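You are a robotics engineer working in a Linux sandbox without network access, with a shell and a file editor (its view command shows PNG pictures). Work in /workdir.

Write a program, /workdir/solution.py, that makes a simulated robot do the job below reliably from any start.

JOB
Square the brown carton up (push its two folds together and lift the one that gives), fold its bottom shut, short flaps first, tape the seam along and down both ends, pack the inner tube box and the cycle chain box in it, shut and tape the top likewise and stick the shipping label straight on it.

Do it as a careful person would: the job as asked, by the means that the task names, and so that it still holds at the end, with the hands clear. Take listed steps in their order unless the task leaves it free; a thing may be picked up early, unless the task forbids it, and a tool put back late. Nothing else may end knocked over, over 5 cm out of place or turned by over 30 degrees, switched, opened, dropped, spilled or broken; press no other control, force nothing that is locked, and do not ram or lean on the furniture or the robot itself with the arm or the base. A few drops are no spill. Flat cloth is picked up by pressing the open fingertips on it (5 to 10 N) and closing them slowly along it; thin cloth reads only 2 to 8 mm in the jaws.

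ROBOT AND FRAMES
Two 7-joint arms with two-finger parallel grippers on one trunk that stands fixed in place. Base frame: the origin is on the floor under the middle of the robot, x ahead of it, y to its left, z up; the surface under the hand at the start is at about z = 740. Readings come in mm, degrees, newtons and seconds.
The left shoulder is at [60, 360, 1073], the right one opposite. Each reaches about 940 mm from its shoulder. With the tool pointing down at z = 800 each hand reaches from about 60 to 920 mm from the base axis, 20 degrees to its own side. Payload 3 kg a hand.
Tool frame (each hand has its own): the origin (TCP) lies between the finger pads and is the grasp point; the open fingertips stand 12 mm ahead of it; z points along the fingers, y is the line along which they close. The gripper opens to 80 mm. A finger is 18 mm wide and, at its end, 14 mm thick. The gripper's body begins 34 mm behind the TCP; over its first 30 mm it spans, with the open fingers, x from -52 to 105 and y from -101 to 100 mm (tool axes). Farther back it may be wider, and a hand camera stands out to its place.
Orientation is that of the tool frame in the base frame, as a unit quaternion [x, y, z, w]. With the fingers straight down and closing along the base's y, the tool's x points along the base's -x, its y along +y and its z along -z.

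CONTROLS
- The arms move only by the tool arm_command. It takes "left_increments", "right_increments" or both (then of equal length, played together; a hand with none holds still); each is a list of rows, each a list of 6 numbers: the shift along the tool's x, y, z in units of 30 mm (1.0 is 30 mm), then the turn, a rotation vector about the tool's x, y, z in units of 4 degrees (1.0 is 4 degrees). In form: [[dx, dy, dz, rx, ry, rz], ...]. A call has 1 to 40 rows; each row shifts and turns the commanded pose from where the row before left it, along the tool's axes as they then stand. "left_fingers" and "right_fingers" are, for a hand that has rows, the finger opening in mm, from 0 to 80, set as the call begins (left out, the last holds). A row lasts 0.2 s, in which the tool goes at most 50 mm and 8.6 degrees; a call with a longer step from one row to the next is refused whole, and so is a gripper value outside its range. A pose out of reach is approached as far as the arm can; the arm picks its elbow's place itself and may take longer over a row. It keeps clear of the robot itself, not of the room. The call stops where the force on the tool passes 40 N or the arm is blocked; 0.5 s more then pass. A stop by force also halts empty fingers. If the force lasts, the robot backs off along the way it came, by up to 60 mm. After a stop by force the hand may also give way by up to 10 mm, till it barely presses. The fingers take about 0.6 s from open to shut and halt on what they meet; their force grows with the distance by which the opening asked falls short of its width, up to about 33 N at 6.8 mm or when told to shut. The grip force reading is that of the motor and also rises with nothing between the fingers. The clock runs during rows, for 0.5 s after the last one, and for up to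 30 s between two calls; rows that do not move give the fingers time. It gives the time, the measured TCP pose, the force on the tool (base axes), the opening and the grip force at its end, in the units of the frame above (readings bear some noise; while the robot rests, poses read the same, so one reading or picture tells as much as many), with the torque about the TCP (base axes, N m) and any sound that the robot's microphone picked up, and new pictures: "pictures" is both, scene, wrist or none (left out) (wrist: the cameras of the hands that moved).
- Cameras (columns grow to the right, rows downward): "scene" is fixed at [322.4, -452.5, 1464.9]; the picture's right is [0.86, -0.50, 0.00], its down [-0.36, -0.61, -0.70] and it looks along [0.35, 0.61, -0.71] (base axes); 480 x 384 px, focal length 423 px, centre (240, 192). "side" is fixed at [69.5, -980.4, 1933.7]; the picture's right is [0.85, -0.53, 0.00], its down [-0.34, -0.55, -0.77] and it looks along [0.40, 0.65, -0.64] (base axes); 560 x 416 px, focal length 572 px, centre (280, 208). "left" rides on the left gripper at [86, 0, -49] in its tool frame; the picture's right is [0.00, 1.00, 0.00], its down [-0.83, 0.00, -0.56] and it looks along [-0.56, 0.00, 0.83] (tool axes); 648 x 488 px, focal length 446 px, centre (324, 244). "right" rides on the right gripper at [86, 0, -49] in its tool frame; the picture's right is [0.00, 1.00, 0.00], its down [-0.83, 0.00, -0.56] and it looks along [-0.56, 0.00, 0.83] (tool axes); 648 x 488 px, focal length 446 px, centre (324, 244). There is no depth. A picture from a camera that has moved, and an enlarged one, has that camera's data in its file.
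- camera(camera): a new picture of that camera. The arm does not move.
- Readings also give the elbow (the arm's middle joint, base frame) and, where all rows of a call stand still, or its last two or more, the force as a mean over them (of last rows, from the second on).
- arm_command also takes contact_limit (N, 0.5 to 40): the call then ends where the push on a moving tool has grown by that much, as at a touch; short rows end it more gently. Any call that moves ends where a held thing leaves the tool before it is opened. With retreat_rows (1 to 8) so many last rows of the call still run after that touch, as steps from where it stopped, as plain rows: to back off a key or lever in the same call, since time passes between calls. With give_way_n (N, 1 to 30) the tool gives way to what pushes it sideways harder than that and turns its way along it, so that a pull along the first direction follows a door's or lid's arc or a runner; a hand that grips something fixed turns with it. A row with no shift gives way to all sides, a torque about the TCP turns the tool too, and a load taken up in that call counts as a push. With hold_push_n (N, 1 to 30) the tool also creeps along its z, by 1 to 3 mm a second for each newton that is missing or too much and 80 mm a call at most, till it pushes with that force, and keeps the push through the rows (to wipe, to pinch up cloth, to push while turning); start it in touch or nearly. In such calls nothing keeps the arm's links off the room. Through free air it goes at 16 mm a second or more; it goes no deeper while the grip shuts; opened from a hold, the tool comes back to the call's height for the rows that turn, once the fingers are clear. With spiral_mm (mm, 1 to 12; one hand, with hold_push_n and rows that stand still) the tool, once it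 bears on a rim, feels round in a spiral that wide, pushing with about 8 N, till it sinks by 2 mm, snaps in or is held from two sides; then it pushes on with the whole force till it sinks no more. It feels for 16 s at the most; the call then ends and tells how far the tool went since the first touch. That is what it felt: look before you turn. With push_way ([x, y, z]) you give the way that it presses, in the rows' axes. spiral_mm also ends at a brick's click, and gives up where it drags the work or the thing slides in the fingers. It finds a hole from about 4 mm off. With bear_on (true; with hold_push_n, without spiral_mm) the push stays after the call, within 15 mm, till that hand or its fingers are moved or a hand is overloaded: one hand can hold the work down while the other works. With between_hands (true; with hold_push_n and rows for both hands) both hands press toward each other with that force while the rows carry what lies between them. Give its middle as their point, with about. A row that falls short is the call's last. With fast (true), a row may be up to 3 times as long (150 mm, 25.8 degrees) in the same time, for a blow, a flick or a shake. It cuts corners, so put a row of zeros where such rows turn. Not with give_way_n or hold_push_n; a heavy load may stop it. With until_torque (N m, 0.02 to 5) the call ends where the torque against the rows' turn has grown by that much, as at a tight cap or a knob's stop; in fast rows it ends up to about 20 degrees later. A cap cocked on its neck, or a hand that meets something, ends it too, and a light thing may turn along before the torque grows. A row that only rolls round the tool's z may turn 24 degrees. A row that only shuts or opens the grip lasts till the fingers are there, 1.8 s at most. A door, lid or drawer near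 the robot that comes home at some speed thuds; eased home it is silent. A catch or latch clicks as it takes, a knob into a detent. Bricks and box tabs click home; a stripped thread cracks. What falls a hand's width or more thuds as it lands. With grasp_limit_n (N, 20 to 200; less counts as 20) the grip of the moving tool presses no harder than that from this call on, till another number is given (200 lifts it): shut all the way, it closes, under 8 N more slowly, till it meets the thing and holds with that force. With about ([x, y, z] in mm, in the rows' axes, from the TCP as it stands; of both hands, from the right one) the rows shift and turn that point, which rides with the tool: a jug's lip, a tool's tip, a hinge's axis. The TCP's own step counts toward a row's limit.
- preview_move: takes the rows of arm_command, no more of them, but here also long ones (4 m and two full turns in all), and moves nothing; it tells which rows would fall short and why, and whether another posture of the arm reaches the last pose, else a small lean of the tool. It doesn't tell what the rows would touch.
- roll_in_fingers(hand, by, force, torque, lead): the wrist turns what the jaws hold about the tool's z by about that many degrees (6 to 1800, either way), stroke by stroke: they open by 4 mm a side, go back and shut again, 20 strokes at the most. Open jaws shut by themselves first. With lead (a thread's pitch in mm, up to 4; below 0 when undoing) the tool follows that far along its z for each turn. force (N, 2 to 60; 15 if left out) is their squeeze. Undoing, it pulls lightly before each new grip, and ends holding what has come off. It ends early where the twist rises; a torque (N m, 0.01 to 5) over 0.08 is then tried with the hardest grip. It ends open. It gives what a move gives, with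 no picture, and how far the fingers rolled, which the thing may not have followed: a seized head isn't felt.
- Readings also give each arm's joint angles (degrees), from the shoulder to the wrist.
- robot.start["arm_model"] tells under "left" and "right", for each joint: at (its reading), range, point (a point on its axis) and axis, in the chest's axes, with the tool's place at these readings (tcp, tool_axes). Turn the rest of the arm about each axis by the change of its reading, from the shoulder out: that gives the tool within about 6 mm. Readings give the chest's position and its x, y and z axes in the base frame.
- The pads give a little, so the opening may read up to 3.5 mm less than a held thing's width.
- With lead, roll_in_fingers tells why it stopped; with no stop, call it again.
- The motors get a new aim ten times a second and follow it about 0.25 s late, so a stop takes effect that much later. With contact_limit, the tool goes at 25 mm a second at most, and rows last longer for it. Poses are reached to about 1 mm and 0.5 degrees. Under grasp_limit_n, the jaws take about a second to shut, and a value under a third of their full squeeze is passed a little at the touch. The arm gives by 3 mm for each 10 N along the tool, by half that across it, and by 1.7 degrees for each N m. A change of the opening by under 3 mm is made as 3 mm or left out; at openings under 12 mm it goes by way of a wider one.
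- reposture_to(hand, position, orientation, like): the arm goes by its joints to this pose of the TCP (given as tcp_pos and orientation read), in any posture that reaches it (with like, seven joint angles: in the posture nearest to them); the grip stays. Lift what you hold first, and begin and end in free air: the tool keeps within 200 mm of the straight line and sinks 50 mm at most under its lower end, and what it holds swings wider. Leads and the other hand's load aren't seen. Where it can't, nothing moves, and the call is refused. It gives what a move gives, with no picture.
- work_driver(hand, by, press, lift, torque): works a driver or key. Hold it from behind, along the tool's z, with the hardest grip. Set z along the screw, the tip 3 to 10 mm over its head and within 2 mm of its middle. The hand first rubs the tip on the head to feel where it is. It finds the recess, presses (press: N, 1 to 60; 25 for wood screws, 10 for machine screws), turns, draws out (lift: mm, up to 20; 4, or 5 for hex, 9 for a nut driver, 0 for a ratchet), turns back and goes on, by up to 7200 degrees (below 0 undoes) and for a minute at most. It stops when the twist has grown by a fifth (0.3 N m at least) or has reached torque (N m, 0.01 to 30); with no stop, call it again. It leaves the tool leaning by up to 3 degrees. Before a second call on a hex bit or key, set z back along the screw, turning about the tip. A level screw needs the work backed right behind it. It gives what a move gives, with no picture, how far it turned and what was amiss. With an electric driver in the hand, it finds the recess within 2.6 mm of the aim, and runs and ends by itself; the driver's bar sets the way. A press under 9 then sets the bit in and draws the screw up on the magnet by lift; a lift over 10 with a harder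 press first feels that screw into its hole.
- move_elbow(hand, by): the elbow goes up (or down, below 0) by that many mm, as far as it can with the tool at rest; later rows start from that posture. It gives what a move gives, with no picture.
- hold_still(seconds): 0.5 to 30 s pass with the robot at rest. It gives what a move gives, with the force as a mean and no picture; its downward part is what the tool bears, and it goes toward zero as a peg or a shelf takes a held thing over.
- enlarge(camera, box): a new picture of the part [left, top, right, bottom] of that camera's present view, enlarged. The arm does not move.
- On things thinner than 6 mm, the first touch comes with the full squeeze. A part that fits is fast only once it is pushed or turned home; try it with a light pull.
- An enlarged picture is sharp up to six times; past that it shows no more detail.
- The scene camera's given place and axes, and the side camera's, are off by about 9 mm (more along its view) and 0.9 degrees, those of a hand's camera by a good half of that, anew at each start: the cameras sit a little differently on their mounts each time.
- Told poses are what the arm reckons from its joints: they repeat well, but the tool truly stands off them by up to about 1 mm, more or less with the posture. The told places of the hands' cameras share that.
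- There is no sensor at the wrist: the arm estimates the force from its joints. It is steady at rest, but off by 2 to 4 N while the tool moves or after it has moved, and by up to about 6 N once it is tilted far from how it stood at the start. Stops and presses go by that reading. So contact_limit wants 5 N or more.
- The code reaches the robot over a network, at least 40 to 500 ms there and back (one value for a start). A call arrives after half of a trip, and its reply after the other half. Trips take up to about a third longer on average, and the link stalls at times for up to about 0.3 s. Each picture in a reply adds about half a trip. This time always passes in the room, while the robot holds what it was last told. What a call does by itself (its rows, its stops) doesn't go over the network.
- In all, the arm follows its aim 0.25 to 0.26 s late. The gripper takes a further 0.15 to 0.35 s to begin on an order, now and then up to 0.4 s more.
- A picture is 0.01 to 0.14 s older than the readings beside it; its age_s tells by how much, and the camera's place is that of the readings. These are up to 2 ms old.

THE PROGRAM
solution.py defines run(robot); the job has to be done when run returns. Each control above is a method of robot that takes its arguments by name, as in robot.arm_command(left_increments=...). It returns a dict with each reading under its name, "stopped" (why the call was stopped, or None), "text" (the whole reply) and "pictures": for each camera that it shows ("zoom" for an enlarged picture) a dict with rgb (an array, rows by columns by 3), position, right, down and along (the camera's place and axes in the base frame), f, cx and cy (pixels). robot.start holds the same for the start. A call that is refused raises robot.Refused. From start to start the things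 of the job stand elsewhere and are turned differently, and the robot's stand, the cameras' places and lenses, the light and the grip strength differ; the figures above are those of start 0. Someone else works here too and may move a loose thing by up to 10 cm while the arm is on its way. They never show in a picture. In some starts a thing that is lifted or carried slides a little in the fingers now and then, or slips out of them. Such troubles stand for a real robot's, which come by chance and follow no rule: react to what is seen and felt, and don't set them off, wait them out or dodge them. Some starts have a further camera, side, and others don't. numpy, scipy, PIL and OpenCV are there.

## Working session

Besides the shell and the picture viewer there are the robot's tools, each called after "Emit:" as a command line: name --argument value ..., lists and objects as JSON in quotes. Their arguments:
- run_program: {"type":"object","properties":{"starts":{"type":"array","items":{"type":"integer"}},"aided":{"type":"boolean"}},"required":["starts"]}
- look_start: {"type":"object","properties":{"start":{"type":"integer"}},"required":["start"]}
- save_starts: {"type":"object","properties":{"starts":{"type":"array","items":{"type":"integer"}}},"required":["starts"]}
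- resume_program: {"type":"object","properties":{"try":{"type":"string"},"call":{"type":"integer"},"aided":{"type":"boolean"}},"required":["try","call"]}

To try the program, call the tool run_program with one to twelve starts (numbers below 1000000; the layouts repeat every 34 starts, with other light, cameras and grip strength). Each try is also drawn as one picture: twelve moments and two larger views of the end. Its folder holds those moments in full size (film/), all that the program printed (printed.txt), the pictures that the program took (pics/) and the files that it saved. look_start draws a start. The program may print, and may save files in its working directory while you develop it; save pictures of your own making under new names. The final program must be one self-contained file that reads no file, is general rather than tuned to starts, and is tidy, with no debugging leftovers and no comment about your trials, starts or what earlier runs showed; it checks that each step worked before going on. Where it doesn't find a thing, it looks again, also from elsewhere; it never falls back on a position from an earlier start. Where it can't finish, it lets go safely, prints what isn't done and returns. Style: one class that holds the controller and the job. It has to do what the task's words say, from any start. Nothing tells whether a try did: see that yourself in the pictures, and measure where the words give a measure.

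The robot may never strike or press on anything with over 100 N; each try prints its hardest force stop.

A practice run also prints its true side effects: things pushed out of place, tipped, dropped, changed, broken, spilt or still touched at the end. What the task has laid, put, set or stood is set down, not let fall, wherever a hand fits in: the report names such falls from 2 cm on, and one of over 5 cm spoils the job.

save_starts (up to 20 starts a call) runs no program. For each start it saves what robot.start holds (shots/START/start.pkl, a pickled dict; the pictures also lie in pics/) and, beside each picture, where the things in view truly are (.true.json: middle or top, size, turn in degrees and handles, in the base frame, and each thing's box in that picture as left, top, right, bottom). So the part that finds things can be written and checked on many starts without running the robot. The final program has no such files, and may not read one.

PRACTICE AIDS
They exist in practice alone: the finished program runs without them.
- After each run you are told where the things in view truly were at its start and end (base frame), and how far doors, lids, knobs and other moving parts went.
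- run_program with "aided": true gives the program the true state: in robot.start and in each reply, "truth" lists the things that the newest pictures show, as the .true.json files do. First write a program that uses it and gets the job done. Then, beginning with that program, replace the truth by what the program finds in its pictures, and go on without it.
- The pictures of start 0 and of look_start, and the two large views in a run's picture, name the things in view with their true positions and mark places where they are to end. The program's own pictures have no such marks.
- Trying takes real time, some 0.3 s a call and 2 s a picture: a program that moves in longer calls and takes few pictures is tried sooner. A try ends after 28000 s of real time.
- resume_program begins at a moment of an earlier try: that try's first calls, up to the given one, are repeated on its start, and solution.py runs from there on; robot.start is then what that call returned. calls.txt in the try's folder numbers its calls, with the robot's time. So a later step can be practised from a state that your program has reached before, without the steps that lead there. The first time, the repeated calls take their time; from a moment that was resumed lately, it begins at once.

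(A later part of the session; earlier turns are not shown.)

Emit:
run_program --starts '[2057,2054,2050,2055,2064,2070,2059,2063,2040,2047,2067,2073]'

```text
start 2057: the program ran to its end; ended at 1455 s after 707 calls; force stops 0; side effects: none; picture: runs/115_start2057/film.png
truly, at the start (base frame, mm): brown carton middle [591.0, 168.0, 742.0], turned -86.0 degrees; inner tube box middle [437.0, 460.0, 764.0], turned 1.0 degrees; brown carton inside top [551.0, 165.0, 818.0], turned -86.0 degrees; cycle chain box middle [408.0, 349.0, 756.0], turned -47.0 degrees; shipping label middle [564.0, 443.0, 815.0], turned -84.0 degrees; brown carton back bottom flap middle [518.0, 12.0, 751.0], turned to 0.0 degrees (shut 90.0, open 0.0); brown carton back wall middle [601.0, 18.0, 751.0], turned to 178.0 degrees (shut 90.0, open 0.0); brown carton front bottom flap middle [507.0, 162.0, 742.0], turned to 0.0 degrees (shut 90.0, open 0.0); brown carton right bottom flap middle [524.0, -23.0, 744.0], turned to -0.0 degrees (shut 90.0, open 0.0); brown carton left bottom flap middle [508.0, 197.0, 748.0], turned to 0.0 degrees (shut 90.0, open 0.0); brown carton right wall middle [604.0, -17.0, 744.0], turned to 2.0 degrees (shut 90.0, open 0.0); brown carton left wall middle [588.0, 203.0, 748.0], turned to 2.0 degrees (shut 90.0, open 0.0); brown carton back top flap middle [685.0, 24.0, 751.0], turned to 0.0 degrees (shut 90.0, open 0.0); brown carton front top flap middle [674.0, 174.0, 742.0], turned to 0.0 degrees (shut 90.0, open 0.0); brown carton right top flap middle [684.0, -11.0, 744.0], turned to -0.0 degrees (shut 90.0, open 0.0); brown carton left top flap middle [668.0, 208.0, 748.0], turned to 0.0 degrees (shut 90.0, open 0.0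)
truly, at the end (base frame, mm): brown carton middle [526.0, -58.0, 787.0], turned 179.0 degrees; inner tube box middle [499.0, 19.0, 771.0], turned -92.0 degrees; brown carton inside top [527.0, 19.0, 748.0], turned 179.0 degrees; cycle chain box middle [558.0, 19.0, 762.0], turned -93.0 degrees; shipping label middle [509.0, -10.0, 835.0], turned -91.0 degrees; brown carton right top flap middle [456.0, 18.0, 829.0], turned to 89.9 degrees (shut 90.0, open 0.0); brown carton right wall middle [418.0, 21.0, 787.0], turned to 92.4 degrees (shut 90.0, open 0.0); brown carton front top flap middle [526.0, -19.0, 833.0], turned to 90.2 degrees (shut 90.0, open 0.0); brown carton back top flap middle [534.0, 58.0, 833.0], turned to 90.2 degrees (shut 90.0, open 0.0); brown carton back wall middle [534.0, 96.0, 787.0], turned to 87.6 degrees (shut 90.0, open 0.0); brown carton left top flap middle [604.0, 20.0, 829.0], turned to 89.9 degrees (shut 90.0, open 0.0); brown carton right bottom flap middle [456.0, 18.0, 745.0], turned to 89.7 degrees (shut 90.0, open 0.0); brown carton back bottom flap middle [534.0, 58.0, 742.0], turned to 90.0 degrees (shut 90.0, open 0.0); red tape gun middle [555.0, -233.0, 769.0], turned 3.0 degrees; brown carton front bottom flap middle [526.0, -19.0, 742.0], turned to 90.0 degrees (shut 90.0, open 0.0); brown carton left wall middle [642.0, 17.0, 787.0], turned to 92.4 degrees (shut 90.0, open 0.0)
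truly, parts that move: brown carton back bottom flap turns from 90 (shut) to 0 (open) degrees: 0 at the start, -1.7 to 90.3 on the way, 90 at the end; brown carton back wall turns from 90 (shut) to 0 (open) degrees: 178 at the start, 45 to 178 on the way, 87.6 at the end; brown carton front bottom flap turns from 90 (shut) to 0 (open) degrees: 0 at the start, -1.1 to 90.3 on the way, 90 at the end; brown carton right bottom flap turns from 90 (shut) to 0 (open) degrees: -0 at the start, -0 to 115.7 on the way, 89.7 at the end; brown carton left bottom flap turns from 90 (shut) to 0 (open) degrees: 0 at the start, 0 to 115.6 on the way, 89.7 at the end; brown carton right wall turns from 90 (shut) to 0 (open) degrees: 2 at the start, 2 to 135 on the way, 92.4 at the end; brown carton left wall turns from 90 (shut) to 0 (open) degrees: 2 at the start, 2 to 135 on the way, 92.4 at the end; brown carton back top flap turns from 90 (shut) to 0 (open) degrees: 0 at the start, 0 to 90.3 on the way, 90.2 at the end
The job is done.

start 2054: the program ran to its end; ended at 1524 s after 731 calls; force stops 0; side effects: none; picture: runs/115_start2054/film.png
truly, at the start (base frame, mm): brown carton middle [741.0, -269.0, 742.0], turned -125.0 degrees; inner tube box middle [840.0, -84.0, 764.0], turned -131.0 degrees; brown carton inside top [708.0, -246.0, 818.0], turned -125.0 degrees; cycle chain box middle [769.0, -27.0, 756.0], turned -140.0 degrees; shipping label middle [932.0, -176.0, 815.0], turned -135.0 degrees; brown carton right bottom flap middle [570.0, -375.0, 744.0], turned to -0.0 degrees (shut 90.0, open 0.0); brown carton back bottom flap middle [586.0, -344.0, 751.0], turned to 0.0 degrees (shut 90.0, open 0.0); brown carton right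 wall middle [635.0, -421.0, 744.0], turned to 2.0 degrees (shut 90.0, open 0.0); red tape gun middle [437.0, -555.0, 769.0], turned -40.0 degrees; brown carton back wall middle [655.0, -392.0, 751.0], turned to 178.0 degrees (shut 90.0, open 0.0); brown carton back top flap middle [724.0, -440.0, 751.0], turned to 0.0 degrees (shut 90.0, open 0.0); brown carton front bottom flap middle [672.0, -221.0, 742.0], turned to 0.0 degrees (shut 90.0, open 0.0); brown carton left bottom flap middle [695.0, -194.0, 748.0], turned to 0.0 degrees (shut 90.0, open 0.0); brown carton left wall middle [761.0, -240.0, 748.0], turned to 2.0 degrees (shut 90.0, open 0.0); brown carton front top flap middle [810.0, -317.0, 742.0], turned to 0.0 degrees (shut 90.0, open 0.0)
truly, at the end (base frame, mm): brown carton middle [589.0, -237.0, 787.0], turned -6.0 degrees; inner tube box middle [544.0, -309.0, 773.0], turned 83.0 degrees; brown carton inside top [581.0, -313.0, 748.0], turned -6.0 degrees; cycle chain box middle [614.0, -316.0, 762.0], turned 83.0 degrees; shipping label middle [569.0, -276.0, 835.0], turned -97.0 degrees; brown carton back top flap middle [582.0, -352.0, 833.0], turned to 90.3 degrees (shut 90.0, open 0.0); brown carton left top flap middle [511.0, -304.0, 829.0], turned to 90.0 degrees (shut 90.0, open 0.0); brown carton back wall middle [578.0, -390.0, 787.0], turned to 92.4 degrees (shut 90.0, open 0.0); brown carton front top flap middle [585.0, -275.0, 833.0], turned to 90.3 degrees (shut 90.0, open 0.0); brown carton left wall middle [473.0, -301.0, 787.0], turned to 87.6 degrees (shut 90.0, open 0.0); brown carton right top flap middle [657.0, -323.0, 829.0], turned to 90.0 degrees (shut 90.0, open 0.0); red tape gun middle [440.0, -556.0, 769.0],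 turned -41.0 degrees; brown carton left bottom flap middle [511.0, -304.0, 745.0], turned to 89.7 degrees (shut 90.0, open 0.0); brown carton back bottom flap middle [582.0, -352.0, 742.0], turned to 90.0 degrees (shut 90.0, open 0.0); brown carton right wall middle [695.0, -326.0, 787.0], turned to 87.6 degrees (shut 90.0, open 0.0); brown carton front bottom flap middle [585.0, -275.0, 742.0], turned to 90.0 degrees (shut 90.0, open 0.0)
truly, parts that move: brown carton right bottom flap turns from 90 (shut) to 0 (open) degrees: -0 at the start, -0 to 116.1 on the way, 89.7 at the end; brown carton back bottom flap turns from 90 (shut) to 0 (open) degrees: 0 at the start, -2 to 90.3 on the way, 90 at the end; brown carton right wall turns from 90 (shut) to 0 (open) degrees: 2 at the start, 2 to 135 on the way, 87.6 at the end; brown carton back wall turns from 90 (shut) to 0 (open) degrees: 178 at the start, 45 to 178 on the way, 92.4 at the end; brown carton back top flap turns from 90 (shut) to 0 (open) degrees: 0 at the start, -0.4 to 90.3 on the way, 90.3 at the end; brown carton front bottom flap turns from 90 (shut) to 0 (open) degrees: 0 at the start, -1.3 to 90.3 on the way, 90 at the end; brown carton left bottom flap turns from 90 (shut) to 0 (open) degrees: 0 at the start, 0 to 115.6 on the way, 89.7 at the end; brown carton left wall turns from 90 (shut) to 0 (open) degrees: 2 at the start, 2 to 135 on the way, 87.6 at the end
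The job is done.

start 2050: the program ran to its end; ended at 1392 s after 620 calls; force stops 0; side effects: none; picture: runs/115_start2050/film.png
truly, at the start (base frame, mm): inner tube box middle [597.0, 392.0, 764.0], turned -89.0 degrees; brown carton inside top [691.0, 141.0, 818.0], turned -153.0 degrees; cycle chain box middle [523.0, 360.0, 756.0], turned -93.0 degrees; shipping label middle [715.0, 393.0, 815.0], turned -63.0 degrees; brown carton back top flap middle [613.0, -37.0, 751.0], turned to 0.0 degrees (shut 90.0, open 0.0); brown carton right top flap middle [579.0, -49.0, 744.0], turned to -0.0 degrees (shut 90.0, open 0.0); brown carton back wall middle [575.0, 38.0, 751.0], turned to 178.0 degrees (shut 90.0, open 0.0); brown carton right wall middle [543.0, 22.0, 744.0], turned to 2.0 degrees (shut 90.0, open 0.0); brown carton front top flap middle [746.0, 31.0, 742.0], turned to 0.0 degrees (shut 90.0, open 0.0); red tape gun middle [652.0, -233.0, 769.0], turned 5.0 degrees; brown carton left top flap middle [776.0, 50.0, 748.0], turned to 0.0 degrees (shut 90.0, open 0.0); brown carton back bottom flap middle [537.0, 113.0, 751.0], turned to 0.0 degrees (shut 90.0, open 0.0); brown carton right bottom flap middle [507.0, 93.0, 744.0], turned to -0.0 degrees (shut 90.0, open 0.0); brown carton left wall middle [740.0, 121.0, 748.0], turned to 2.0 degrees (shut 90.0, open 0.0); brown carton front bottom flap middle [671.0, 180.0, 742.0], turned to 0.0 degrees (shut 90.0, open 0.0); brown carton left bottom flap middle [704.0, 193.0, 748.0], turned to 0.0 degrees (shut 90.0, open 0.0)
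truly, at the end (base frame, mm): brown carton middle [639.0, 95.0, 787.0], turned -20.0 degrees; inner tube box middle [588.0, 33.0, 770.0], turned 70.0 degrees; brown carton inside top [613.0, 23.0, 748.0], turned -20.0 degrees; cycle chain box middle [640.0, 13.0, 763.0], turned 70.0 degrees; shipping label middle [604.0, 63.0, 835.0], turned -110.0 degrees; brown carton back top flap middle [595.0, -12.0, 833.0], turned to 90.2 degrees (shut 90.0, open 0.0); brown carton left top flap middle [541.0, 47.0, 829.0], turned to 90.0 degrees (shut 90.0, open 0.0); brown carton back wall middle [582.0, -48.0, 787.0], turned to 87.9 degrees (shut 90.0, open 0.0); brown carton front top flap middle [626.0, 59.0, 833.0], turned to 90.3 degrees (shut 90.0, open 0.0); brown carton right top flap middle [681.0, 0.0, 829.0], turned to 90.0 degrees (shut 90.0, open 0.0); brown carton left wall middle [505.0, 61.0, 787.0], turned to 92.1 degrees (shut 90.0, open 0.0); brown carton back bottom flap middle [595.0, -12.0, 742.0], turned to 90.0 degrees (shut 90.0, open 0.0); brown carton left bottom flap middle [541.0, 47.0, 745.0], turned to 89.7 degrees (shut 90.0, open 0.0); brown carton right wall middle [716.0, -14.0, 787.0], turned to 92.1 degrees (shut 90.0, open 0.0); red tape gun middle [654.0, -235.0, 769.0], turned 3.0 degrees
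truly, parts that move: brown carton back top flap turns from 90 (shut) to 0 (open) degrees: 0 at the start, -1.8 to 90.3 on the way, 90.2 at the end; brown carton right top flap turns from 90 (shut) to 0 (open) degrees: -0 at the start, -0 to 115.6 on the way, 90 at the end; brown carton back wall turns from 90 (shut) to 0 (open) degrees: 178 at the start, 45 to 178 on the way, 87.9 at the end; brown carton right wall turns from 90 (shut) to 0 (open) degrees: 2 at the start, 2 to 135 on the way, 92.1 at the end; brown carton front top flap turns from 90 (shut) to 0 (open) degrees: 0 at the start, -7.8 to 90.3 on the way, 90.3 at the end; brown carton left top flap turns from 90 (shut) to 0 (open) degrees: 0 at the start, 0 to 114.7 on the way, 90 at the end; brown carton back bottom flap turns from 90 (shut) to 0 (open) degrees: 0 at the start, -1.9 to 90.3 on the way, 90 at the end; brown carton right bottom flap turns from 90 (shut) to 0 (open) degrees: -0 at the start, -0 to 115.9 on the way, 89.7 at the end
The job is done.

start 2055: the program ran to its end; ended at 1409 s after 771 calls; force stops 0; side effects: none; picture: runs/115_start2055/film.png
truly, at the start (base frame, mm): brown carton middle [499.0, 220.0, 742.0], turned -71.0 degrees; inner tube box middle [568.0, 430.0, 764.0], turned -170.0 degrees; brown carton inside top [461.0, 207.0, 818.0], turned -71.0 degrees; cycle chain box middle [458.0, 432.0, 756.0], turned -87.0 degrees; shipping label middle [594.0, 546.0, 815.0], turned -93.0 degrees; brown carton back bottom flap middle [468.0, 51.0, 751.0], turned to 0.0 degrees (shut 90.0, open 0.0); brown carton back wall middle [547.0, 78.0, 751.0], turned to 178.0 degrees (shut 90.0, open 0.0); brown carton right bottom flap middle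 [483.0, 19.0, 744.0], turned to -0.0 degrees (shut 90.0, open 0.0); brown carton front bottom flap middle [420.0, 192.0, 742.0], turned to 0.0 degrees (shut 90.0, open 0.0); brown carton back top flap middle [627.0, 105.0, 751.0], turned to 0.0 degrees (shut 90.0, open 0.0); brown carton left bottom flap middle [412.0, 227.0, 748.0], turned to 0.0 degrees (shut 90.0, open 0.0); brown carton left wall middle [487.0, 253.0, 748.0], turned to 2.0 degrees (shut 90.0, open 0.0); brown carton front top flap middle [578.0, 247.0, 742.0], turned to 0.0 degrees (shut 90.0, open 0.0); brown carton left top flap middle [563.0, 279.0, 748.0], turned to 0.0 degrees (shut 90.0, open 0.0); label feeder middle [620.0, 545.0, 777.0], turned -93.0 degrees; red tape gun middle [602.0, -133.0, 769.0], turned 5.0 degrees
truly, at the end (base frame, mm): brown carton middle [648.0, 186.0, 787.0], turned -90.0 degrees; inner tube box middle [681.0, 367.0, 764.0], turned -170.0 degrees; brown carton inside top [571.0, 186.0, 748.0], turned -90.0 degrees; cycle chain box middle [458.0, 432.0, 756.0], turned -87.0 degrees; shipping label middle [594.0, 546.0, 815.0], turned -93.0 degrees; brown carton right top flap middle [571.0, 71.0, 867.0], turned to 0.0 degrees (shut 90.0, open 0.0); brown carton front top flap middle [647.0, 186.0, 871.0], turned to 0.8 degrees (shut 90.0, open 0.0); brown carton left top flap middle [571.0, 295.0, 867.0], turned to 0.2 degrees (shut 90.0, open 0.0); red tape gun middle [603.0, -132.0, 769.0], turned 6.0 degrees; brown carton right wall middle [571.0, 71.0, 787.0], turned to 87.4 degrees (shut 90.0, open 0.0); brown carton back top flap middle [494.0, 180.0, 871.0], turned to 0.2 degrees (shut 90.0, open 0.0); carton leaflet middle [888.0, 254.0, 873.0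], turned -108.0 degrees
truly, parts that move: brown carton back bottom flap turns from 90 (shut) to 0 (open) degrees: 0 at the start, -2.1 to 90.3 on the way, 90.2 at the end; brown carton back wall turns from 90 (shut) to 0 (open) degrees: 178 at the start, 45 to 178 on the way, 92.6 at the end; brown carton right bottom flap turns from 90 (shut) to 0 (open) degrees: -0 at the start, -0 to 115.4 on the way, 89.9 at the end; brown carton front bottom flap turns from 90 (shut) to 0 (open) degrees: 0 at the start, -0.1 to 90.3 on the way, 90.2 at the end; brown carton back top flap turns from 90 (shut) to 0 (open) degrees: 0 at the start, -1.9 to 3.2 on the way, 0.2 at the end; brown carton left bottom flap turns from 90 (shut) to 0 (open) degrees: 0 at the start, 0 to 115.9 on the way, 89.9 at the end; brown carton left wall turns from 90 (shut) to 0 (open) degrees: 2 at the start, 2 to 135 on the way, 87.4 at the end; brown carton front top flap turns from 90 (shut) to 0 (open) degrees: 0 at the start, -0.9 to 1.9 on the way, 0.8 at the end
While packing the inner tube box, the inner tube box is not found; looking again.
While packing the inner tube box, the inner tube box is not found; looking again.
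While packing the inner tube box, the inner tube box is not found; looking again.
While packing the inner tube box, the inner tube box is not found; looking again.
While packing the inner tube box, the inner tube box is not found; looking again.
While packing the inner tube box, the inner tube box is not found; looking again.
While packing the inner tube box, the inner tube box is not where it was; looking again.
Not done: packing the inner tube box and what follows it (it failed again and again).

start 2064: the program ran to its end; ended at 1192 s after 630 calls; force stops 1, the hardest at 40 N; side effects: none; picture: runs/115_start2064/film.png
truly, at the start (base frame, mm): brown carton middle [588.0, -319.0, 742.0], turned -58.0 degrees; inner tube box middle [739.0, -170.0, 764.0], turned -140.0 degrees; brown carton inside top [554.0, -340.0, 818.0], turned -58.0 degrees; cycle chain box middle [738.0, -43.0, 756.0], turned 21.0 degrees; shipping label middle [821.0, -228.0, 815.0], turned -141.0 degrees; brown carton back bottom flap middle [596.0, -490.0, 751.0], turned to 0.0 degrees (shut 90.0, open 0.0); brown carton front bottom flap middle [516.0, -363.0, 742.0], turned to 0.0 degrees (shut 90.0, open 0.0); brown carton left bottom flap middle [501.0, -331.0, 748.0], turned to 0.0 degrees (shut 90.0, open 0.0); red tape gun middle [367.0, -625.0, 769.0], turned -40.0 degrees; brown carton back wall middle [667.0, -446.0, 751.0], turned to 178.0 degrees (shut 90.0, open 0.0); brown carton left wall middle [569.0, -289.0, 748.0], turned to 2.0 degrees (shut 90.0, open 0.0); brown carton left top flap middle [637.0, -247.0, 748.0], turned to 0.0 degrees (shut 90.0, open 0.0); brown carton back top flap middle [738.0, -402.0, 751.0], turned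 to 0.0 degrees (shut 90.0, open 0.0); brown carton front top flap middle [659.0, -275.0, 742.0], turned to 0.0 degrees (shut 90.0, open 0.0)
truly, at the end (base frame, mm): brown carton middle [557.0, -415.0, 861.0], turned 5.0 degrees; inner tube box middle [739.0, -170.0, 764.0], turned -140.0 degrees; brown carton inside top [550.0, -339.0, 901.0], turned 5.0 degrees; cycle chain box middle [738.0, -43.0, 756.0], turned 21.0 degrees; shipping label middle [821.0, -228.0, 815.0], turned -141.0 degrees; brown carton left bottom flap middle [480.0, -346.0, 904.0], turned to 88.7 degrees (shut 90.0, open 0.0); brown carton back bottom flap middle [553.0, -292.0, 930.0], turned to 53.1 degrees (shut 90.0, open 0.0); brown carton front bottom flap middle [555.0, -385.0, 931.0], turned to 52.1 degrees (shut 90.0, open 0.0); brown carton left wall middle [442.0, -348.0, 861.0], turned to 87.4 degrees (shut 90.0, open 0.0); brown carton back wall middle [550.0, -262.0, 861.0], turned to 92.6 degrees (shut 90.0, open 0.0); brown carton right bottom flap middle [627.0, -330.0, 904.0], turned to 88.8 degrees (shut 90.0, open 0.0); brown carton left top flap middle [442.0, -348.0, 782.0], turned to 0.0 degrees (shut 90.0, open 0.0); red tape gun middle [368.0, -625.0, 769.0], turned -41.0 degrees
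truly, parts that move: brown carton back bottom flap turns from 90 (shut) to 0 (open) degrees: 0 at the start, -1.9 to 90.3 on the way, 53.1 at the end; brown carton front bottom flap turns from 90 (shut) to 0 (open) degrees: 0 at the start, -0.3 to 90.3 on the way, 52.1 at the end; brown carton left bottom flap turns from 90 (shut) to 0 (open) degrees: 0 at the start, 0 to 114.4 on the way, 88.7 at the end; brown carton back wall turns from 90 (shut) to 0 (open) degrees: 178 at the start, 45 to 178 on the way, 92.6 at the end; brown carton left wall turns from 90 (shut) to 0 (open) degrees: 2 at the start, 2 to 135 on the way, 87.4 at the end; brown carton left top flap turns from 90 (shut) to 0 (open) degrees: 0 at the start, 0 to 0 on the way, 0 at the end; brown carton back top flap turns from 90 (shut) to 0 (open) degrees: 0 at the start, -0.1 to 2.4 on the way, 1.8 at the end; brown carton front top flap turns from 90 (shut) to 0 (open) degrees: 0 at the start, -0.9 to 2.4 on the way, 1.1 at the end
While squaring the carton, a move fell short: stopped in row 5 (right hand): the force on the tool passed its limit at 40 N (the readings are from after the stop); the commanded pose is now the measured one; looking again.
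While taping the bottom, a move fell short: stopped in row 8 (left hand): the held thing left the tool; the commanded pose is now the measured one; looking again.
While taping the bottom, the gun does not sit square in the hand; looking again.
While taping the bottom, a move fell short: stopped in row 5 (right hand): the held thing left the tool; the commanded pose is now the measured one; looking again.
While taping the bottom, the gun does not sit square in the hand; looking again.
While taping the bottom, a move fell short: stopped in row 8 (right hand): the held thing left the tool; the commanded pose is now the measured one; looking again.
While taping the bottom, the gun does not sit square in the hand; looking again.
While taping the bottom, the gun does not sit square in the hand; looking again.
Not done: taping the bottom and what follows it (it failed again and again).

start 2070: the program ran to its end; ended at 1559 s after 662 calls; force stops 0; side effects: none; picture: runs/115_start2070/film.png
truly, at the start (base frame, mm): inner tube box middle [439.0, 306.0, 764.0], turned -70.0 degrees; brown carton inside top [374.0, 70.0, 818.0], turned -17.0 degrees; cycle chain box middle [299.0, 311.0, 756.0], turned 38.0 degrees; shipping label middle [539.0, 393.0, 815.0], turned -92.0 degrees; brown carton back wall middle [529.0, 64.0, 751.0], turned to 178.0 degrees (shut 90.0, open 0.0); brown carton back bottom flap middle [504.0, -17.0, 751.0], turned to 0.0 degrees (shut 90.0, open 0.0); brown carton right bottom flap middle [539.0, -23.0, 744.0], turned to -0.0 degrees (shut 90.0, open 0.0); brown carton back top flap middle [553.0, 144.0, 751.0], turned to 0.0 degrees (shut 90.0, open 0.0); brown carton front bottom flap middle [361.0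, 27.0, 742.0], turned to 0.0 degrees (shut 90.0, open 0.0); brown carton left wall middle [352.0, 118.0, 748.0], turned to 2.0 degrees (shut 90.0, open 0.0); brown carton left bottom flap middle [328.0, 41.0, 748.0], turned to 0.0 degrees (shut 90.0, open 0.0); brown carton front top flap middle [410.0, 188.0, 742.0], turned to 0.0 degrees (shut 90.0, open 0.0); brown carton left top flap middle [375.0, 194.0, 748.0], turned to 0.0 degrees (shut 90.0, open 0.0); label feeder middle [565.0, 392.0, 777.0], turned -92.0 degrees; carton leaflet middle [783.0, 69.0, 873.0], turned -93.0 degrees; red tape gun middle [452.0, -233.0, 769.0], turned 5.0 degrees
truly, at the end (base frame, mm): brown carton middle [564.0, 36.0, 787.0], turned -105.0 degrees; inner tube box middle [479.0, 25.0, 771.0], turned 164.0 degrees; brown carton inside top [490.0, 56.0, 748.0], turned -105.0 degrees; cycle chain box middle [329.0, 271.0, 756.0], turned 36.0 degrees; shipping label middle [539.0, 393.0, 815.0], turned -92.0 degrees; brown carton left top flap middle [520.0, 167.0, 867.0], turned to 0.0 degrees (shut 90.0, open 0.0); brown carton right top flap middle [462.0, -48.0, 867.0], turned to 0.1 degrees (shut 90.0, open 0.0); brown carton front top flap middle [564.0, 36.0, 871.0], turned to 0.7 degrees (shut 90.0, open 0.0); label feeder middle [565.0, 392.0, 777.0], turned -92.0 degrees; brown carton left wall middle [520.0, 167.0, 787.0], turned to 92.3 degrees (shut 90.0, open 0.0); brown carton back top flap middle [417.0, 83.0, 871.0], turned to 0.1 degrees (shut 90.0, open 0.0); brown carton right wall middle [461.0, -48.0, 787.0], turned to 92.3 degrees (shut 90.0, open 0.0); carton leaflet middle [783.0, 69.0, 873.0], turned -93.0 degrees; brown carton left bottom flap middle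 [508.0, 131.0, 746.0], turned to 89.9 degrees (shut 90.0, open 0.0); red tape gun middle [451.0, -230.0, 769.0], turned 5.0 degrees; brown carton back wall middle [417.0, 83.0, 787.0], turned to 87.7 degrees (shut 90.0, open 0.0)
truly, parts that move: brown carton back wall turns from 90 (shut) to 0 (open) degrees: 178 at the start, 45 to 178 on the way, 87.7 at the end; brown carton back bottom flap turns from 90 (shut) to 0 (open) degrees: 0 at the start, -2 to 90.3 on the way, 90.1 at the end; brown carton right bottom flap turns from 90 (shut) to 0 (open) degrees: -0 at the start, -0 to 116.4 on the way, 89.9 at the end; brown carton back top flap turns from 90 (shut) to 0 (open) degrees: 0 at the start, -6.9 to 3 on the way, 0.1 at the end; brown carton front bottom flap turns from 90 (shut) to 0 (open) degrees: 0 at the start, 0 to 90.3 on the way, 90.2 at the end; brown carton left wall turns from 90 (shut) to 0 (open) degrees: 2 at the start, 2 to 135 on the way, 92.3 at the end; brown carton left bottom flap turns from 90 (shut) to 0 (open) degrees: 0 at the start, 0 to 115.9 on the way, 89.9 at the end; brown carton front top flap turns from 90 (shut) to 0 (open) degrees: 0 at the start, -0.6 to 9.3 on the way, 0.7 at the end
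While taping the bottom, a move through the air was stopped: stopped (right hand): the held thing left the tool; the commanded pose is now the measured one; looking again.
While packing the cycle chain box, a move fell short: out of reach; looking again.
While packing the cycle chain box, a move fell short: out of reach; looking again.
While packing the cycle chain box, a move fell short: out of reach; looking again.
While packing the cycle chain box, a move fell short: out of reach; looking again.
While backing off, a move fell short: out of reach
While packing the cycle chain box, a move fell short: out of reach; looking again.
While backing off, a move fell short: out of reach
While packing the cycle chain box, a move fell short: out of reach; looking again.
While backing off, a move fell short: out of reach
While packing the cycle chain box, a move fell short: out of reach; looking again.
While packing the cycle chain box, a move fell short: out of reach; looking again.
Not done: packing the cycle chain box and what follows it (it failed again and again).

start 2059: the program ran to its end; ended at 1457 s after 629 calls; force stops 0; side effects: none; picture: runs/115_start2059/film.png
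truly, at the start (base frame, mm): brown carton middle [578.0, 195.0, 742.0], turned -90.0 degrees; inner tube box middle [575.0, 374.0, 764.0], turned -10.0 degrees; brown carton inside top [538.0, 195.0, 818.0], turned -90.0 degrees; cycle chain box middle [483.0, 513.0, 756.0], turned -170.0 degrees; shipping label middle [683.0, 435.0, 815.0], turned -90.0 degrees; brown carton back bottom flap middle [494.0, 45.0, 751.0], turned to 0.0 degrees (shut 90.0, open 0.0); brown carton right bottom flap middle [498.0, 10.0, 744.0], turned to -0.0 degrees (shut 90.0, open 0.0); brown carton back wall middle [578.0, 45.0, 751.0], turned to 178.0 degrees (shut 90.0, open 0.0); brown carton front bottom flap middle [494.0, 195.0, 742.0], turned to 0.0 degrees (shut 90.0, open 0.0); brown carton right wall middle [578.0, 10.0, 744.0], turned to 2.0 degrees (shut 90.0, open 0.0); brown carton left bottom flap middle [498.0, 230.0, 748.0], turned to 0.0 degrees (shut 90.0, open 0.0); brown carton left wall middle [578.0, 230.0, 748.0], turned to 2.0 degrees (shut 90.0, open 0.0); brown carton back top flap middle [662.0, 45.0, 751.0], turned to 0.0 degrees (shut 90.0, open 0.0); brown carton right top flap middle [658.0, 10.0, 744.0], turned to -0.0 degrees (shut 90.0, open 0.0); brown carton front top flap middle [662.0, 195.0, 742.0], turned to 0.0 degrees (shut 90.0, open 0.0); brown carton left top flap middle [658.0, 230.0, 748.0], turned to 0.0 degrees (shut 90.0, open 0.0)
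truly, at the end (base frame, mm): brown carton middle [533.0, 136.0, 787.0], turned -1.0 degrees; inner tube box middle [491.0, 63.0, 771.0], turned -90.0 degrees; brown carton inside top [532.0, 59.0, 748.0], turned -1.0 degrees; cycle chain box middle [561.0, 62.0, 763.0], turned -92.0 degrees; shipping label middle [512.0, 90.0, 835.0], turned -91.0 degrees; brown carton back top flap middle [525.0, 21.0, 833.0], turned to 90.2 degrees (shut 90.0, open 0.0); brown carton front top flap middle [533.0, 98.0, 833.0], turned to 90.3 degrees (shut 90.0, open 0.0); brown carton left top flap middle [455.0, 59.0, 829.0], turned to 90.0 degrees (shut 90.0, open 0.0); brown carton right top flap middle [603.0, 60.0, 829.0], turned to 90.0 degrees (shut 90.0, open 0.0); brown carton back wall middle [524.0, -18.0, 787.0], turned to 87.6 degrees (shut 90.0, open 0.0); brown carton left wall middle [417.0, 61.0, 787.0], turned to 92.4 degrees (shut 90.0, open 0.0); brown carton right wall middle [641.0, 57.0, 787.0], turned to 92.4 degrees (shut 90.0, open 0.0); brown carton back bottom flap middle [525.0, 21.0, 742.0], turned to 90.0 degrees (shut 90.0, open 0.0); brown carton left bottom flap middle [455.0, 59.0, 745.0], turned to 89.7 degrees (shut 90.0, open 0.0); brown carton front bottom flap middle [533.0, 98.0, 742.0], turned to 90.0 degrees (shut 90.0, open 0.0); red tape gun middle [606.0, -181.0, 769.0], turned 6.0 degrees
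truly, parts that move: brown carton back bottom flap turns from 90 (shut) to 0 (open) degrees: 0 at the start, -2.1 to 90.3 on the way, 90 at the end; brown carton right bottom flap turns from 90 (shut) to 0 (open) degrees: -0 at the start, -0 to 115.6 on the way, 89.7 at the end; brown carton back wall turns from 90 (shut) to 0 (open) degrees: 178 at the start, 45 to 178 on the way, 87.6 at the end; brown carton front bottom flap turns from 90 (shut) to 0 (open) degrees: 0 at the start, -0.6 to 90.3 on the way, 90 at the end; brown carton right wall turns from 90 (shut) to 0 (open) degrees: 2 at the start, 2 to 135 on the way, 92.4 at the end; brown carton left bottom flap turns from 90 (shut) to 0 (open) degrees: 0 at the start, 0 to 116.3 on the way, 89.7 at the end; brown carton left wall turns from 90 (shut) to 0 (open) degrees: 2 at the start, 2 to 135 on the way, 92.4 at the end; brown carton back top flap turns from 90 (shut) to 0 (open) degrees: 0 at the start, -1.9 to 90.3 on the way, 90.2 at the end
The job is done.

start 2063: the program ran to its end; ended at 1470 s after 724 calls; force stops 0; side effects: none; picture: runs/115_start2063/film.png
truly, at the start (base frame, mm): brown carton middle [628.0, 145.0, 742.0], turned -90.0 degrees; inner tube box middle [645.0, 334.0, 764.0], turned 100.0 degrees; brown carton inside top [588.0, 145.0, 818.0], turned -90.0 degrees; cycle chain box middle [490.0, 351.0, 756.0], turned -119.0 degrees; shipping label middle [733.0, 385.0, 815.0], turned -90.0 degrees; brown carton back bottom flap middle [544.0, -5.0, 751.0], turned to 0.0 degrees (shut 90.0, open 0.0); brown carton right bottom flap middle [548.0, -40.0, 744.0], turned to -0.0 degrees (shut 90.0, open 0.0); brown carton back wall middle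 [628.0, -5.0, 751.0], turned to 178.0 degrees (shut 90.0, open 0.0); brown carton back top flap middle [712.0, -5.0, 751.0], turned to 0.0 degrees (shut 90.0, open 0.0); brown carton front bottom flap middle [544.0, 145.0, 742.0], turned to 0.0 degrees (shut 90.0, open 0.0); brown carton left bottom flap middle [548.0, 180.0, 748.0], turned to 0.0 degrees (shut 90.0, open 0.0); brown carton left wall middle [628.0, 180.0, 748.0], turned to 2.0 degrees (shut 90.0, open 0.0); red tape gun middle [652.0, -233.0, 769.0], turned 5.0 degrees; brown carton front top flap middle [712.0, 145.0, 742.0], turned to 0.0 degrees (shut 90.0, open 0.0); brown carton left top flap middle [708.0, 180.0, 748.0], turned to 0.0 degrees (shut 90.0, open 0.0)
truly, at the end (base frame, mm): brown carton middle [579.0, 98.0, 787.0], turned -5.0 degrees; inner tube box middle [532.0, 27.0, 771.0], turned -95.0 degrees; brown carton inside top [572.0, 22.0, 748.0], turned -5.0 degrees; cycle chain box middle [593.0, 16.0, 762.0], turned 83.0 degrees; shipping label middle [549.0, -10.0, 835.0], turned -95.0 degrees; brown carton left top flap middle [496.0, 27.0, 829.0], turned to 89.9 degrees (shut 90.0, open 0.0); brown carton back top flap middle [563.0, -16.0, 833.0], turned to 90.2 degrees (shut 90.0, open 0.0); brown carton front top flap middle [576.0, 60.0, 833.0], turned to 90.2 degrees (shut 90.0, open 0.0); brown carton back wall middle [560.0, -55.0, 787.0], turned to 87.8 degrees (shut 90.0, open 0.0); brown carton left wall middle [458.0, 31.0, 787.0], turned to 92.2 degrees (shut 90.0, open 0.0); brown carton right top flap middle [643.0, 17.0, 829.0], turned to 89.9 degrees (shut 90.0, open 0.0); brown carton left bottom flap middle [496.0, 27.0, 745.0], turned to 89.7 degrees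 (shut 90.0, open 0.0); red tape gun middle [656.0, -233.0, 769.0], turned 6.0 degrees; brown carton back bottom flap middle [563.0, -16.0, 742.0], turned to 90.0 degrees (shut 90.0, open 0.0); brown carton front bottom flap middle [576.0, 60.0, 742.0], turned to 90.0 degrees (shut 90.0, open 0.0); brown carton right wall middle [681.0, 12.0, 787.0], turned to 92.2 degrees (shut 90.0, open 0.0)
truly, parts that move: brown carton back bottom flap turns from 90 (shut) to 0 (open) degrees: 0 at the start, -2 to 90.3 on the way, 90 at the end; brown carton right bottom flap turns from 90 (shut) to 0 (open) degrees: -0 at the start, -0 to 115.4 on the way, 89.7 at the end; brown carton back wall turns from 90 (shut) to 0 (open) degrees: 178 at the start, 45 to 178 on the way, 87.8 at the end; brown carton back top flap turns from 90 (shut) to 0 (open) degrees: 0 at the start, -0.6 to 90.3 on the way, 90.2 at the end; brown carton front bottom flap turns from 90 (shut) to 0 (open) degrees: 0 at the start, -0.6 to 90.3 on the way, 90 at the end; brown carton left bottom flap turns from 90 (shut) to 0 (open) degrees: 0 at the start, 0 to 115.7 on the way, 89.7 at the end; brown carton left wall turns from 90 (shut) to 0 (open) degrees: 2 at the start, 2 to 135 on the way, 92.2 at the end; brown carton front top flap turns from 90 (shut) to 0 (open) degrees: 0 at the start, -1.9 to 90.3 on the way, 90.2 at the end
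The job is done.

start 2040: the program ran to its end; ended at 1428 s after 678 calls; force stops 2, the hardest at 40 N; side effects: none; picture: runs/115_start2040/film.png
truly, at the start (base frame, mm): brown carton middle [603.0, 145.0, 742.0], turned -92.0 degrees; inner tube box middle [616.0, 391.0, 764.0], turned 52.0 degrees; brown carton inside top [564.0, 147.0, 818.0], turned -92.0 degrees; cycle chain box middle [508.0, 329.0, 756.0], turned -99.0 degrees; shipping label middle [746.0, 372.0, 815.0], turned -120.0 degrees; brown carton back bottom flap middle [515.0, -2.0, 751.0], turned to 0.0 degrees (shut 90.0, open 0.0); brown carton back wall middle [599.0, -4.0, 751.0], turned to 178.0 degrees (shut 90.0, open 0.0); brown carton front bottom flap middle [520.0, 148.0, 742.0], turned to 0.0 degrees (shut 90.0, open 0.0); brown carton left bottom flap middle [525.0, 183.0, 748.0], turned to 0.0 degrees (shut 90.0, open 0.0); brown carton back top flap middle [682.0, -7.0, 751.0], turned to 0.0 degrees (shut 90.0, open 0.0); brown carton left wall middle [605.0, 180.0, 748.0], turned to 2.0 degrees (shut 90.0, open 0.0); brown carton front top flap middle [687.0, 143.0, 742.0], turned to 0.0 degrees (shut 90.0, open 0.0); brown carton left top flap middle [684.0, 178.0, 748.0], turned to 0.0 degrees (shut 90.0, open 0.0); red tape gun middle [652.0, -233.0, 769.0], turned 5.0 degrees
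truly, at the end (base frame, mm): brown carton middle [558.0, -56.0, 787.0], turned 179.0 degrees; inner tube box middle [594.0, 21.0, 771.0], turned 88.0 degrees; brown carton inside top [560.0, 21.0, 748.0], turned 179.0 degrees; cycle chain box middle [531.0, 23.0, 763.0], turned -92.0 degrees; shipping label middle [546.0, -12.0, 835.0], turned -91.0 degrees; brown carton right top flap middle [489.0, 20.0, 829.0], turned to 89.9 degrees (shut 90.0, open 0.0); brown carton right wall middle [451.0, 23.0, 787.0], turned to 92.4 degrees (shut 90.0, open 0.0); brown carton front top flap middle [559.0, -18.0, 833.0], turned to 90.2 degrees (shut 90.0, open 0.0); brown carton back top flap middle [567.0, 59.0, 833.0], turned to 90.2 degrees (shut 90.0, open 0.0); red tape gun middle [652.0, -234.0, 769.0], turned 5.0 degrees; brown carton left top flap middle [636.0, 21.0, 829.0], turned to 89.9 degrees (shut 90.0, open 0.0); brown carton back wall middle [567.0, 97.0, 787.0], turned to 87.6 degrees (shut 90.0, open 0.0); brown carton front bottom flap middle [559.0, -18.0, 742.0], turned to 90.0 degrees (shut 90.0, open 0.0); brown carton left wall middle [675.0, 19.0, 787.0], turned to 92.4 degrees (shut 90.0, open 0.0); planet pinion middle [538.0, -415.0, 745.0], turned -76.0 degrees; hub cone middle [638.0, -415.0, 747.0], turned -90.0 degrees
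truly, parts that move: brown carton back bottom flap turns from 90 (shut) to 0 (open) degrees: 0 at the start, -1.9 to 90.3 on the way, 90 at the end; brown carton back wall turns from 90 (shut) to 0 (open) degrees: 178 at the start, 45 to 178 on the way, 87.6 at the end; brown carton front bottom flap turns from 90 (shut) to 0 (open) degrees: 0 at the start, -0.5 to 90.3 on the way, 90 at the end; brown carton left bottom flap turns from 90 (shut) to 0 (open) degrees: 0 at the start, 0 to 116 on the way, 89.7 at the end; brown carton back top flap turns from 90 (shut) to 0 (open) degrees: 0 at the start, 0 to 90.3 on the way, 90.2 at the end; brown carton left wall turns from 90 (shut) to 0 (open) degrees: 2 at the start, 2 to 135 on the way, 92.4 at the end; brown carton front top flap turns from 90 (shut) to 0 (open) degrees: 0 at the start, -1.9 to 90.3 on the way, 90.2 at the end; brown carton left top flap turns from 90 (shut) to 0 (open) degrees: 0 at the start, 0 to 114.6 on the way, 89.9 at the end
While backing off, a move fell short: stopped in row 1 (left hand): the force on the tool passed its limit at 40 N (the readings are from after the stop); the commanded pose is now the measured one
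While packing the cycle chain box, a move fell short: stopped in row 21 (left hand): the force on the tool passed its limit at 40 N (the readings are from after the stop); the commanded pose is now the measured one; looking again.
The job is done.

start 2047: the program ran to its end; ended at 1308 s after 626 calls; force stops 0; side effects: none; picture: runs/115_start2047/film.png
truly, at the start (base frame, mm): brown carton middle [628.0, 145.0, 742.0], turned -90.0 degrees; inner tube box middle [625.0, 371.0, 764.0], turned -66.0 degrees; brown carton inside top [588.0, 145.0, 818.0], turned -90.0 degrees; cycle chain box middle [488.0, 420.0, 756.0], turned -122.0 degrees; shipping label middle [733.0, 385.0, 815.0], turned -90.0 degrees; brown carton back bottom flap middle [544.0, -5.0, 751.0], turned to 0.0 degrees (shut 90.0, open 0.0); brown carton back wall middle [628.0, -5.0, 751.0], turned to 178.0 degrees (shut 90.0, open 0.0); brown carton right bottom flap middle [548.0, -40.0, 744.0], turned to -0.0 degrees (shut 90.0, open 0.0); brown carton right wall middle [628.0, -40.0, 744.0], turned to 2.0 degrees (shut 90.0, open 0.0); brown carton back top flap middle [712.0, -5.0, 751.0], turned to 0.0 degrees (shut 90.0, open 0.0); brown carton right top flap middle [708.0, -40.0, 744.0], turned to -0.0 degrees (shut 90.0, open 0.0); brown carton front bottom flap middle [544.0, 145.0, 742.0], turned to 0.0 degrees (shut 90.0, open 0.0); brown carton left bottom flap middle [548.0, 180.0, 748.0], turned to 0.0 degrees (shut 90.0, open 0.0); brown carton left wall middle [628.0, 180.0, 748.0], turned to 2.0 degrees (shut 90.0, open 0.0); red tape gun middle [652.0, -233.0, 769.0], turned 5.0 degrees; brown carton front top flap middle [712.0, 145.0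, 742.0], turned to 0.0 degrees (shut 90.0, open 0.0)
truly, at the end (base frame, mm): brown carton middle [579.0, -48.0, 787.0], turned 160.0 degrees; inner tube box middle [581.0, 33.0, 770.0], turned -110.0 degrees; brown carton inside top [605.0, 24.0, 748.0], turned 160.0 degrees; cycle chain box middle [637.0, 12.0, 762.0], turned 68.0 degrees; shipping label middle [603.0, 61.0, 835.0], turned -110.0 degrees; brown carton front top flap middle [592.0, -12.0, 833.0], turned to 90.2 degrees (shut 90.0, open 0.0); brown carton right top flap middle [538.0, 47.0, 829.0], turned to 89.9 degrees (shut 90.0, open 0.0); brown carton left top flap middle [678.0, 0.0, 829.0], turned to 89.9 degrees (shut 90.0, open 0.0); brown carton back top flap middle [624.0, 59.0, 833.0], turned to 90.2 degrees (shut 90.0, open 0.0); brown carton right wall middle [503.0, 62.0, 787.0], turned to 92.1 degrees (shut 90.0, open 0.0); brown carton left wall middle [713.0, -15.0, 787.0], turned to 92.1 degrees (shut 90.0, open 0.0); brown carton back wall middle [637.0, 95.0, 787.0], turned to 87.9 degrees (shut 90.0, open 0.0); brown carton front bottom flap middle [592.0, -12.0, 742.0], turned to 90.0 degrees (shut 90.0, open 0.0); brown carton right bottom flap middle [538.0, 47.0, 745.0], turned to 89.7 degrees (shut 90.0, open 0.0); brown carton left bottom flap middle [678.0, 0.0, 745.0], turned to 89.7 degrees (shut 90.0, open 0.0); red tape gun middle [655.0, -231.0, 769.0], turned 4.0 degrees
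truly, parts that move: brown carton back bottom flap turns from 90 (shut) to 0 (open) degrees: 0 at the start, -1.9 to 90.3 on the way, 90 at the end; brown carton back wall turns from 90 (shut) to 0 (open) degrees: 178 at the start, 45 to 178 on the way, 87.9 at the end; brown carton right bottom flap turns from 90 (shut) to 0 (open) degrees: -0 at the start, -0 to 115.6 on the way, 89.7 at the end; brown carton right wall turns from 90 (shut) to 0 (open) degrees: 2 at the start, 2 to 135 on the way, 92.1 at the end; brown carton back top flap turns from 90 (shut) to 0 (open) degrees: 0 at the start, 0 to 90.3 on the way, 90.2 at the end; brown carton right top flap turns from 90 (shut) to 0 (open) degrees: -0 at the start, -0 to 114.7 on the way, 89.9 at the end; brown carton front bottom flap turns from 90 (shut) to 0 (open) degrees: 0 at the start, -0.4 to 90.3 on the way, 90 at the end; brown carton left bottom flap turns from 90 (shut) to 0 (open) degrees: 0 at the start, 0 to 115.5 on the way, 89.7 at the end
The job is done.

start 2067: the program ran to its end; ended at 1259 s after 586 calls; force stops 0; side effects: none; picture: runs/115_start2067/film.png
truly, at the start (base frame, mm): brown carton middle [671.0, -368.0, 742.0], turned -127.0 degrees; inner tube box middle [775.0, -56.0, 764.0], turned -166.0 degrees; brown carton inside top [640.0, -344.0, 818.0], turned -127.0 degrees; cycle chain box middle [641.0, -112.0, 756.0], turned 58.0 degrees; shipping label middle [841.0, -168.0, 815.0], turned -136.0 degrees; brown carton back bottom flap middle [514.0, -437.0, 751.0], turned to 0.0 degrees (shut 90.0, open 0.0); brown carton back wall middle [581.0, -488.0, 751.0], turned to 178.0 degrees (shut 90.0, open 0.0); red tape gun middle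 [367.0, -625.0, 769.0], turned -40.0 degrees; brown carton back top flap middle [647.0, -538.0, 751.0], turned to 0.0 degrees (shut 90.0, open 0.0); brown carton front bottom flap middle [604.0, -318.0, 742.0], turned to 0.0 degrees (shut 90.0, open 0.0); brown carton left bottom flap middle [629.0, -292.0, 748.0], turned to 0.0 degrees (shut 90.0, open 0.0); brown carton left wall middle [692.0, -340.0, 748.0], turned to 2.0 degrees (shut 90.0, open 0.0); brown carton front top flap middle [738.0, -419.0, 742.0], turned to 0.0 degrees (shut 90.0, open 0.0); brown carton left top flap middle [756.0, -389.0, 748.0], turned to 0.0 degrees (shut 90.0, open 0.0)
truly, at the end (base frame, mm): brown carton middle [562.0, -410.0, 787.0], turned 173.0 degrees; inner tube box middle [542.0, -328.0, 770.0], turned -100.0 degrees; brown carton inside top [571.0, -334.0, 748.0], turned 173.0 degrees; cycle chain box middle [596.0, -338.0, 762.0], turned -100.0 degrees; shipping label middle [553.0, -300.0, 835.0], turned -97.0 degrees; brown carton right top flap middle [496.0, -323.0, 829.0], turned to 90.0 degrees (shut 90.0, open 0.0); brown carton back top flap middle [570.0, -295.0, 833.0], turned to 90.3 degrees (shut 90.0, open 0.0); brown carton front top flap middle [567.0, -372.0, 833.0], turned to 90.2 degrees (shut 90.0, open 0.0); brown carton back wall middle [575.0, -257.0, 787.0], turned to 92.3 degrees (shut 90.0, open 0.0); brown carton right wall middle [458.0, -320.0, 787.0], turned to 87.7 degrees (shut 90.0, open 0.0); brown carton left top flap middle [641.0, -345.0, 829.0], turned to 90.0 degrees (shut 90.0, open 0.0); brown carton back bottom flap middle [570.0, -295.0, 742.0], turned to 90.0 degrees (shut 90.0, open 0.0); brown carton left wall middle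 [679.0, -348.0, 787.0], turned to 87.7 degrees (shut 90.0, open 0.0); brown carton front bottom flap middle [567.0, -372.0, 742.0], turned to 90.0 degrees (shut 90.0, open 0.0); brown carton left bottom flap middle [641.0, -345.0, 745.0], turned to 89.7 degrees (shut 90.0, open 0.0); label feeder middle [859.0, -187.0, 777.0], turned -136.0 degrees
truly, parts that move: brown carton back bottom flap turns from 90 (shut) to 0 (open) degrees: 0 at the start, -2 to 90.3 on the way, 90 at the end; brown carton back wall turns from 90 (shut) to 0 (open) degrees: 178 at the start, 45 to 178 on the way, 92.3 at the end; brown carton back top flap turns from 90 (shut) to 0 (open) degrees: 0 at the start, -1.8 to 90.3 on the way, 90.3 at the end; brown carton front bottom flap turns from 90 (shut) to 0 (open) degrees: 0 at the start, -0.2 to 90.3 on the way, 90 at the end; brown carton left bottom flap turns from 90 (shut) to 0 (open) degrees: 0 at the start, 0 to 115.6 on the way, 89.7 at the end; brown carton left wall turns from 90 (shut) to 0 (open) degrees: 2 at the start, 2 to 135 on the way, 87.7 at the end; brown carton front top flap turns from 90 (shut) to 0 (open) degrees: 0 at the start, -2.9 to 90.3 on the way, 90.2 at the end; brown carton left top flap turns from 90 (shut) to 0 (open) degrees: 0 at the start, 0 to 116.1 on the way, 90 at the end
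The job is done.

start 2073: the program ran to its end; ended at 1585 s after 639 calls; force stops 0; side effects: none; picture: runs/115_start2073/film.png
truly, at the start (base frame, mm): brown carton middle [719.0, 218.0, 742.0], turned -83.0 degrees; inner tube box middle [614.0, 410.0, 764.0], turned 92.0 degrees; brown carton inside top [680.0, 213.0, 818.0], turned -83.0 degrees; cycle chain box middle [491.0, 400.0, 756.0], turned 58.0 degrees; shipping label middle [712.0, 504.0, 815.0], turned -90.0 degrees; brown carton back bottom flap middle [654.0, 59.0, 751.0], turned to 0.0 degrees (shut 90.0, open 0.0); brown carton right bottom flap middle [662.0, 24.0, 744.0], turned to -0.0 degrees (shut 90.0, open 0.0); brown carton back wall middle [738.0, 69.0, 751.0], turned to 178.0 degrees (shut 90.0, open 0.0); brown carton right wall middle [742.0, 34.0, 744.0], turned to 2.0 degrees (shut 90.0, open 0.0); brown carton front bottom flap middle [636.0, 208.0, 742.0], turned to 0.0 degrees (shut 90.0, open 0.0); red tape gun middle [652.0, -183.0, 769.0], turned 5.0 degrees; brown carton left bottom flap middle [636.0, 243.0, 748.0], turned to 0.0 degrees (shut 90.0, open 0.0); brown carton back top flap middle [821.0, 79.0, 751.0], turned to 0.0 degrees (shut 90.0, open 0.0); brown carton right top flap middle [821.0, 44.0, 744.0], turned to -0.0 degrees (shut 90.0, open 0.0); brown carton left wall middle [715.0, 253.0, 748.0], turned to 2.0 degrees (shut 90.0, open 0.0)
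truly, at the end (base frame, mm): brown carton middle [675.0, 171.0, 787.0], turned -16.0 degrees; inner tube box middle [681.0, 90.0, 771.0], turned 74.0 degrees; brown carton inside top [654.0, 97.0, 748.0], turned -16.0 degrees; cycle chain box middle [620.0, 108.0, 763.0], turned 74.0 degrees; shipping label middle [622.0, 73.0, 835.0], turned -106.0 degrees; brown carton front top flap middle [664.0, 135.0, 833.0], turned to 90.3 degrees (shut 90.0, open 0.0); brown carton right top flap middle [722.0, 80.0, 829.0], turned to 90.0 degrees (shut 90.0, open 0.0); brown carton back top flap middle [637.0, 62.0, 833.0], turned to 90.3 degrees (shut 90.0, open 0.0); brown carton left top flap middle [579.0, 117.0, 829.0], turned to 90.0 degrees (shut 90.0, open 0.0); brown carton right wall middle [758.0, 67.0, 787.0], turned to 92.4 degrees (shut 90.0, open 0.0); brown carton back wall middle [626.0, 25.0, 787.0], turned to 87.6 degrees (shut 90.0, open 0.0); brown carton left wall middle [543.0, 129.0, 787.0], turned to 92.4 degrees (shut 90.0, open 0.0); red tape gun middle [654.0, -183.0, 769.0], turned 3.0 degrees; brown carton front bottom flap middle [664.0, 135.0, 742.0], turned to 90.0 degrees (shut 90.0, open 0.0); brown carton back bottom flap middle [637.0, 62.0, 742.0], turned to 90.0 degrees (shut 90.0, open 0.0); brown carton left bottom flap middle [579.0, 117.0, 745.0], turned to 89.7 degrees (shut 90.0, open 0.0)
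truly, parts that move: brown carton back bottom flap turns from 90 (shut) to 0 (open) degrees: 0 at the start, -1.9 to 90.3 on the way, 90 at the end; brown carton right bottom flap turns from 90 (shut) to 0 (open) degrees: -0 at the start, -0 to 115.7 on the way, 89.7 at the end; brown carton back wall turns from 90 (shut) to 0 (open) degrees: 178 at the start, 45 to 178 on the way, 87.6 at the end; brown carton right wall turns from 90 (shut) to 0 (open) degrees: 2 at the start, 2 to 135 on the way, 92.4 at the end; brown carton front bottom flap turns from 90 (shut) to 0 (open) degrees: 0 at the start, -0.4 to 90.3 on the way, 90 at the end; brown carton left bottom flap turns from 90 (shut) to 0 (open) degrees: 0 at the start, 0 to 115.9 on the way, 89.7 at the end; brown carton back top flap turns from 90 (shut) to 0 (open) degrees: 0 at the start, -1.9 to 90.3 on the way, 90.3 at the end; brown carton right top flap turns from 90 (shut) to 0 (open) degrees: -0 at the start, -0 to 114.7 on the way, 90 at the end
The job is done.
```

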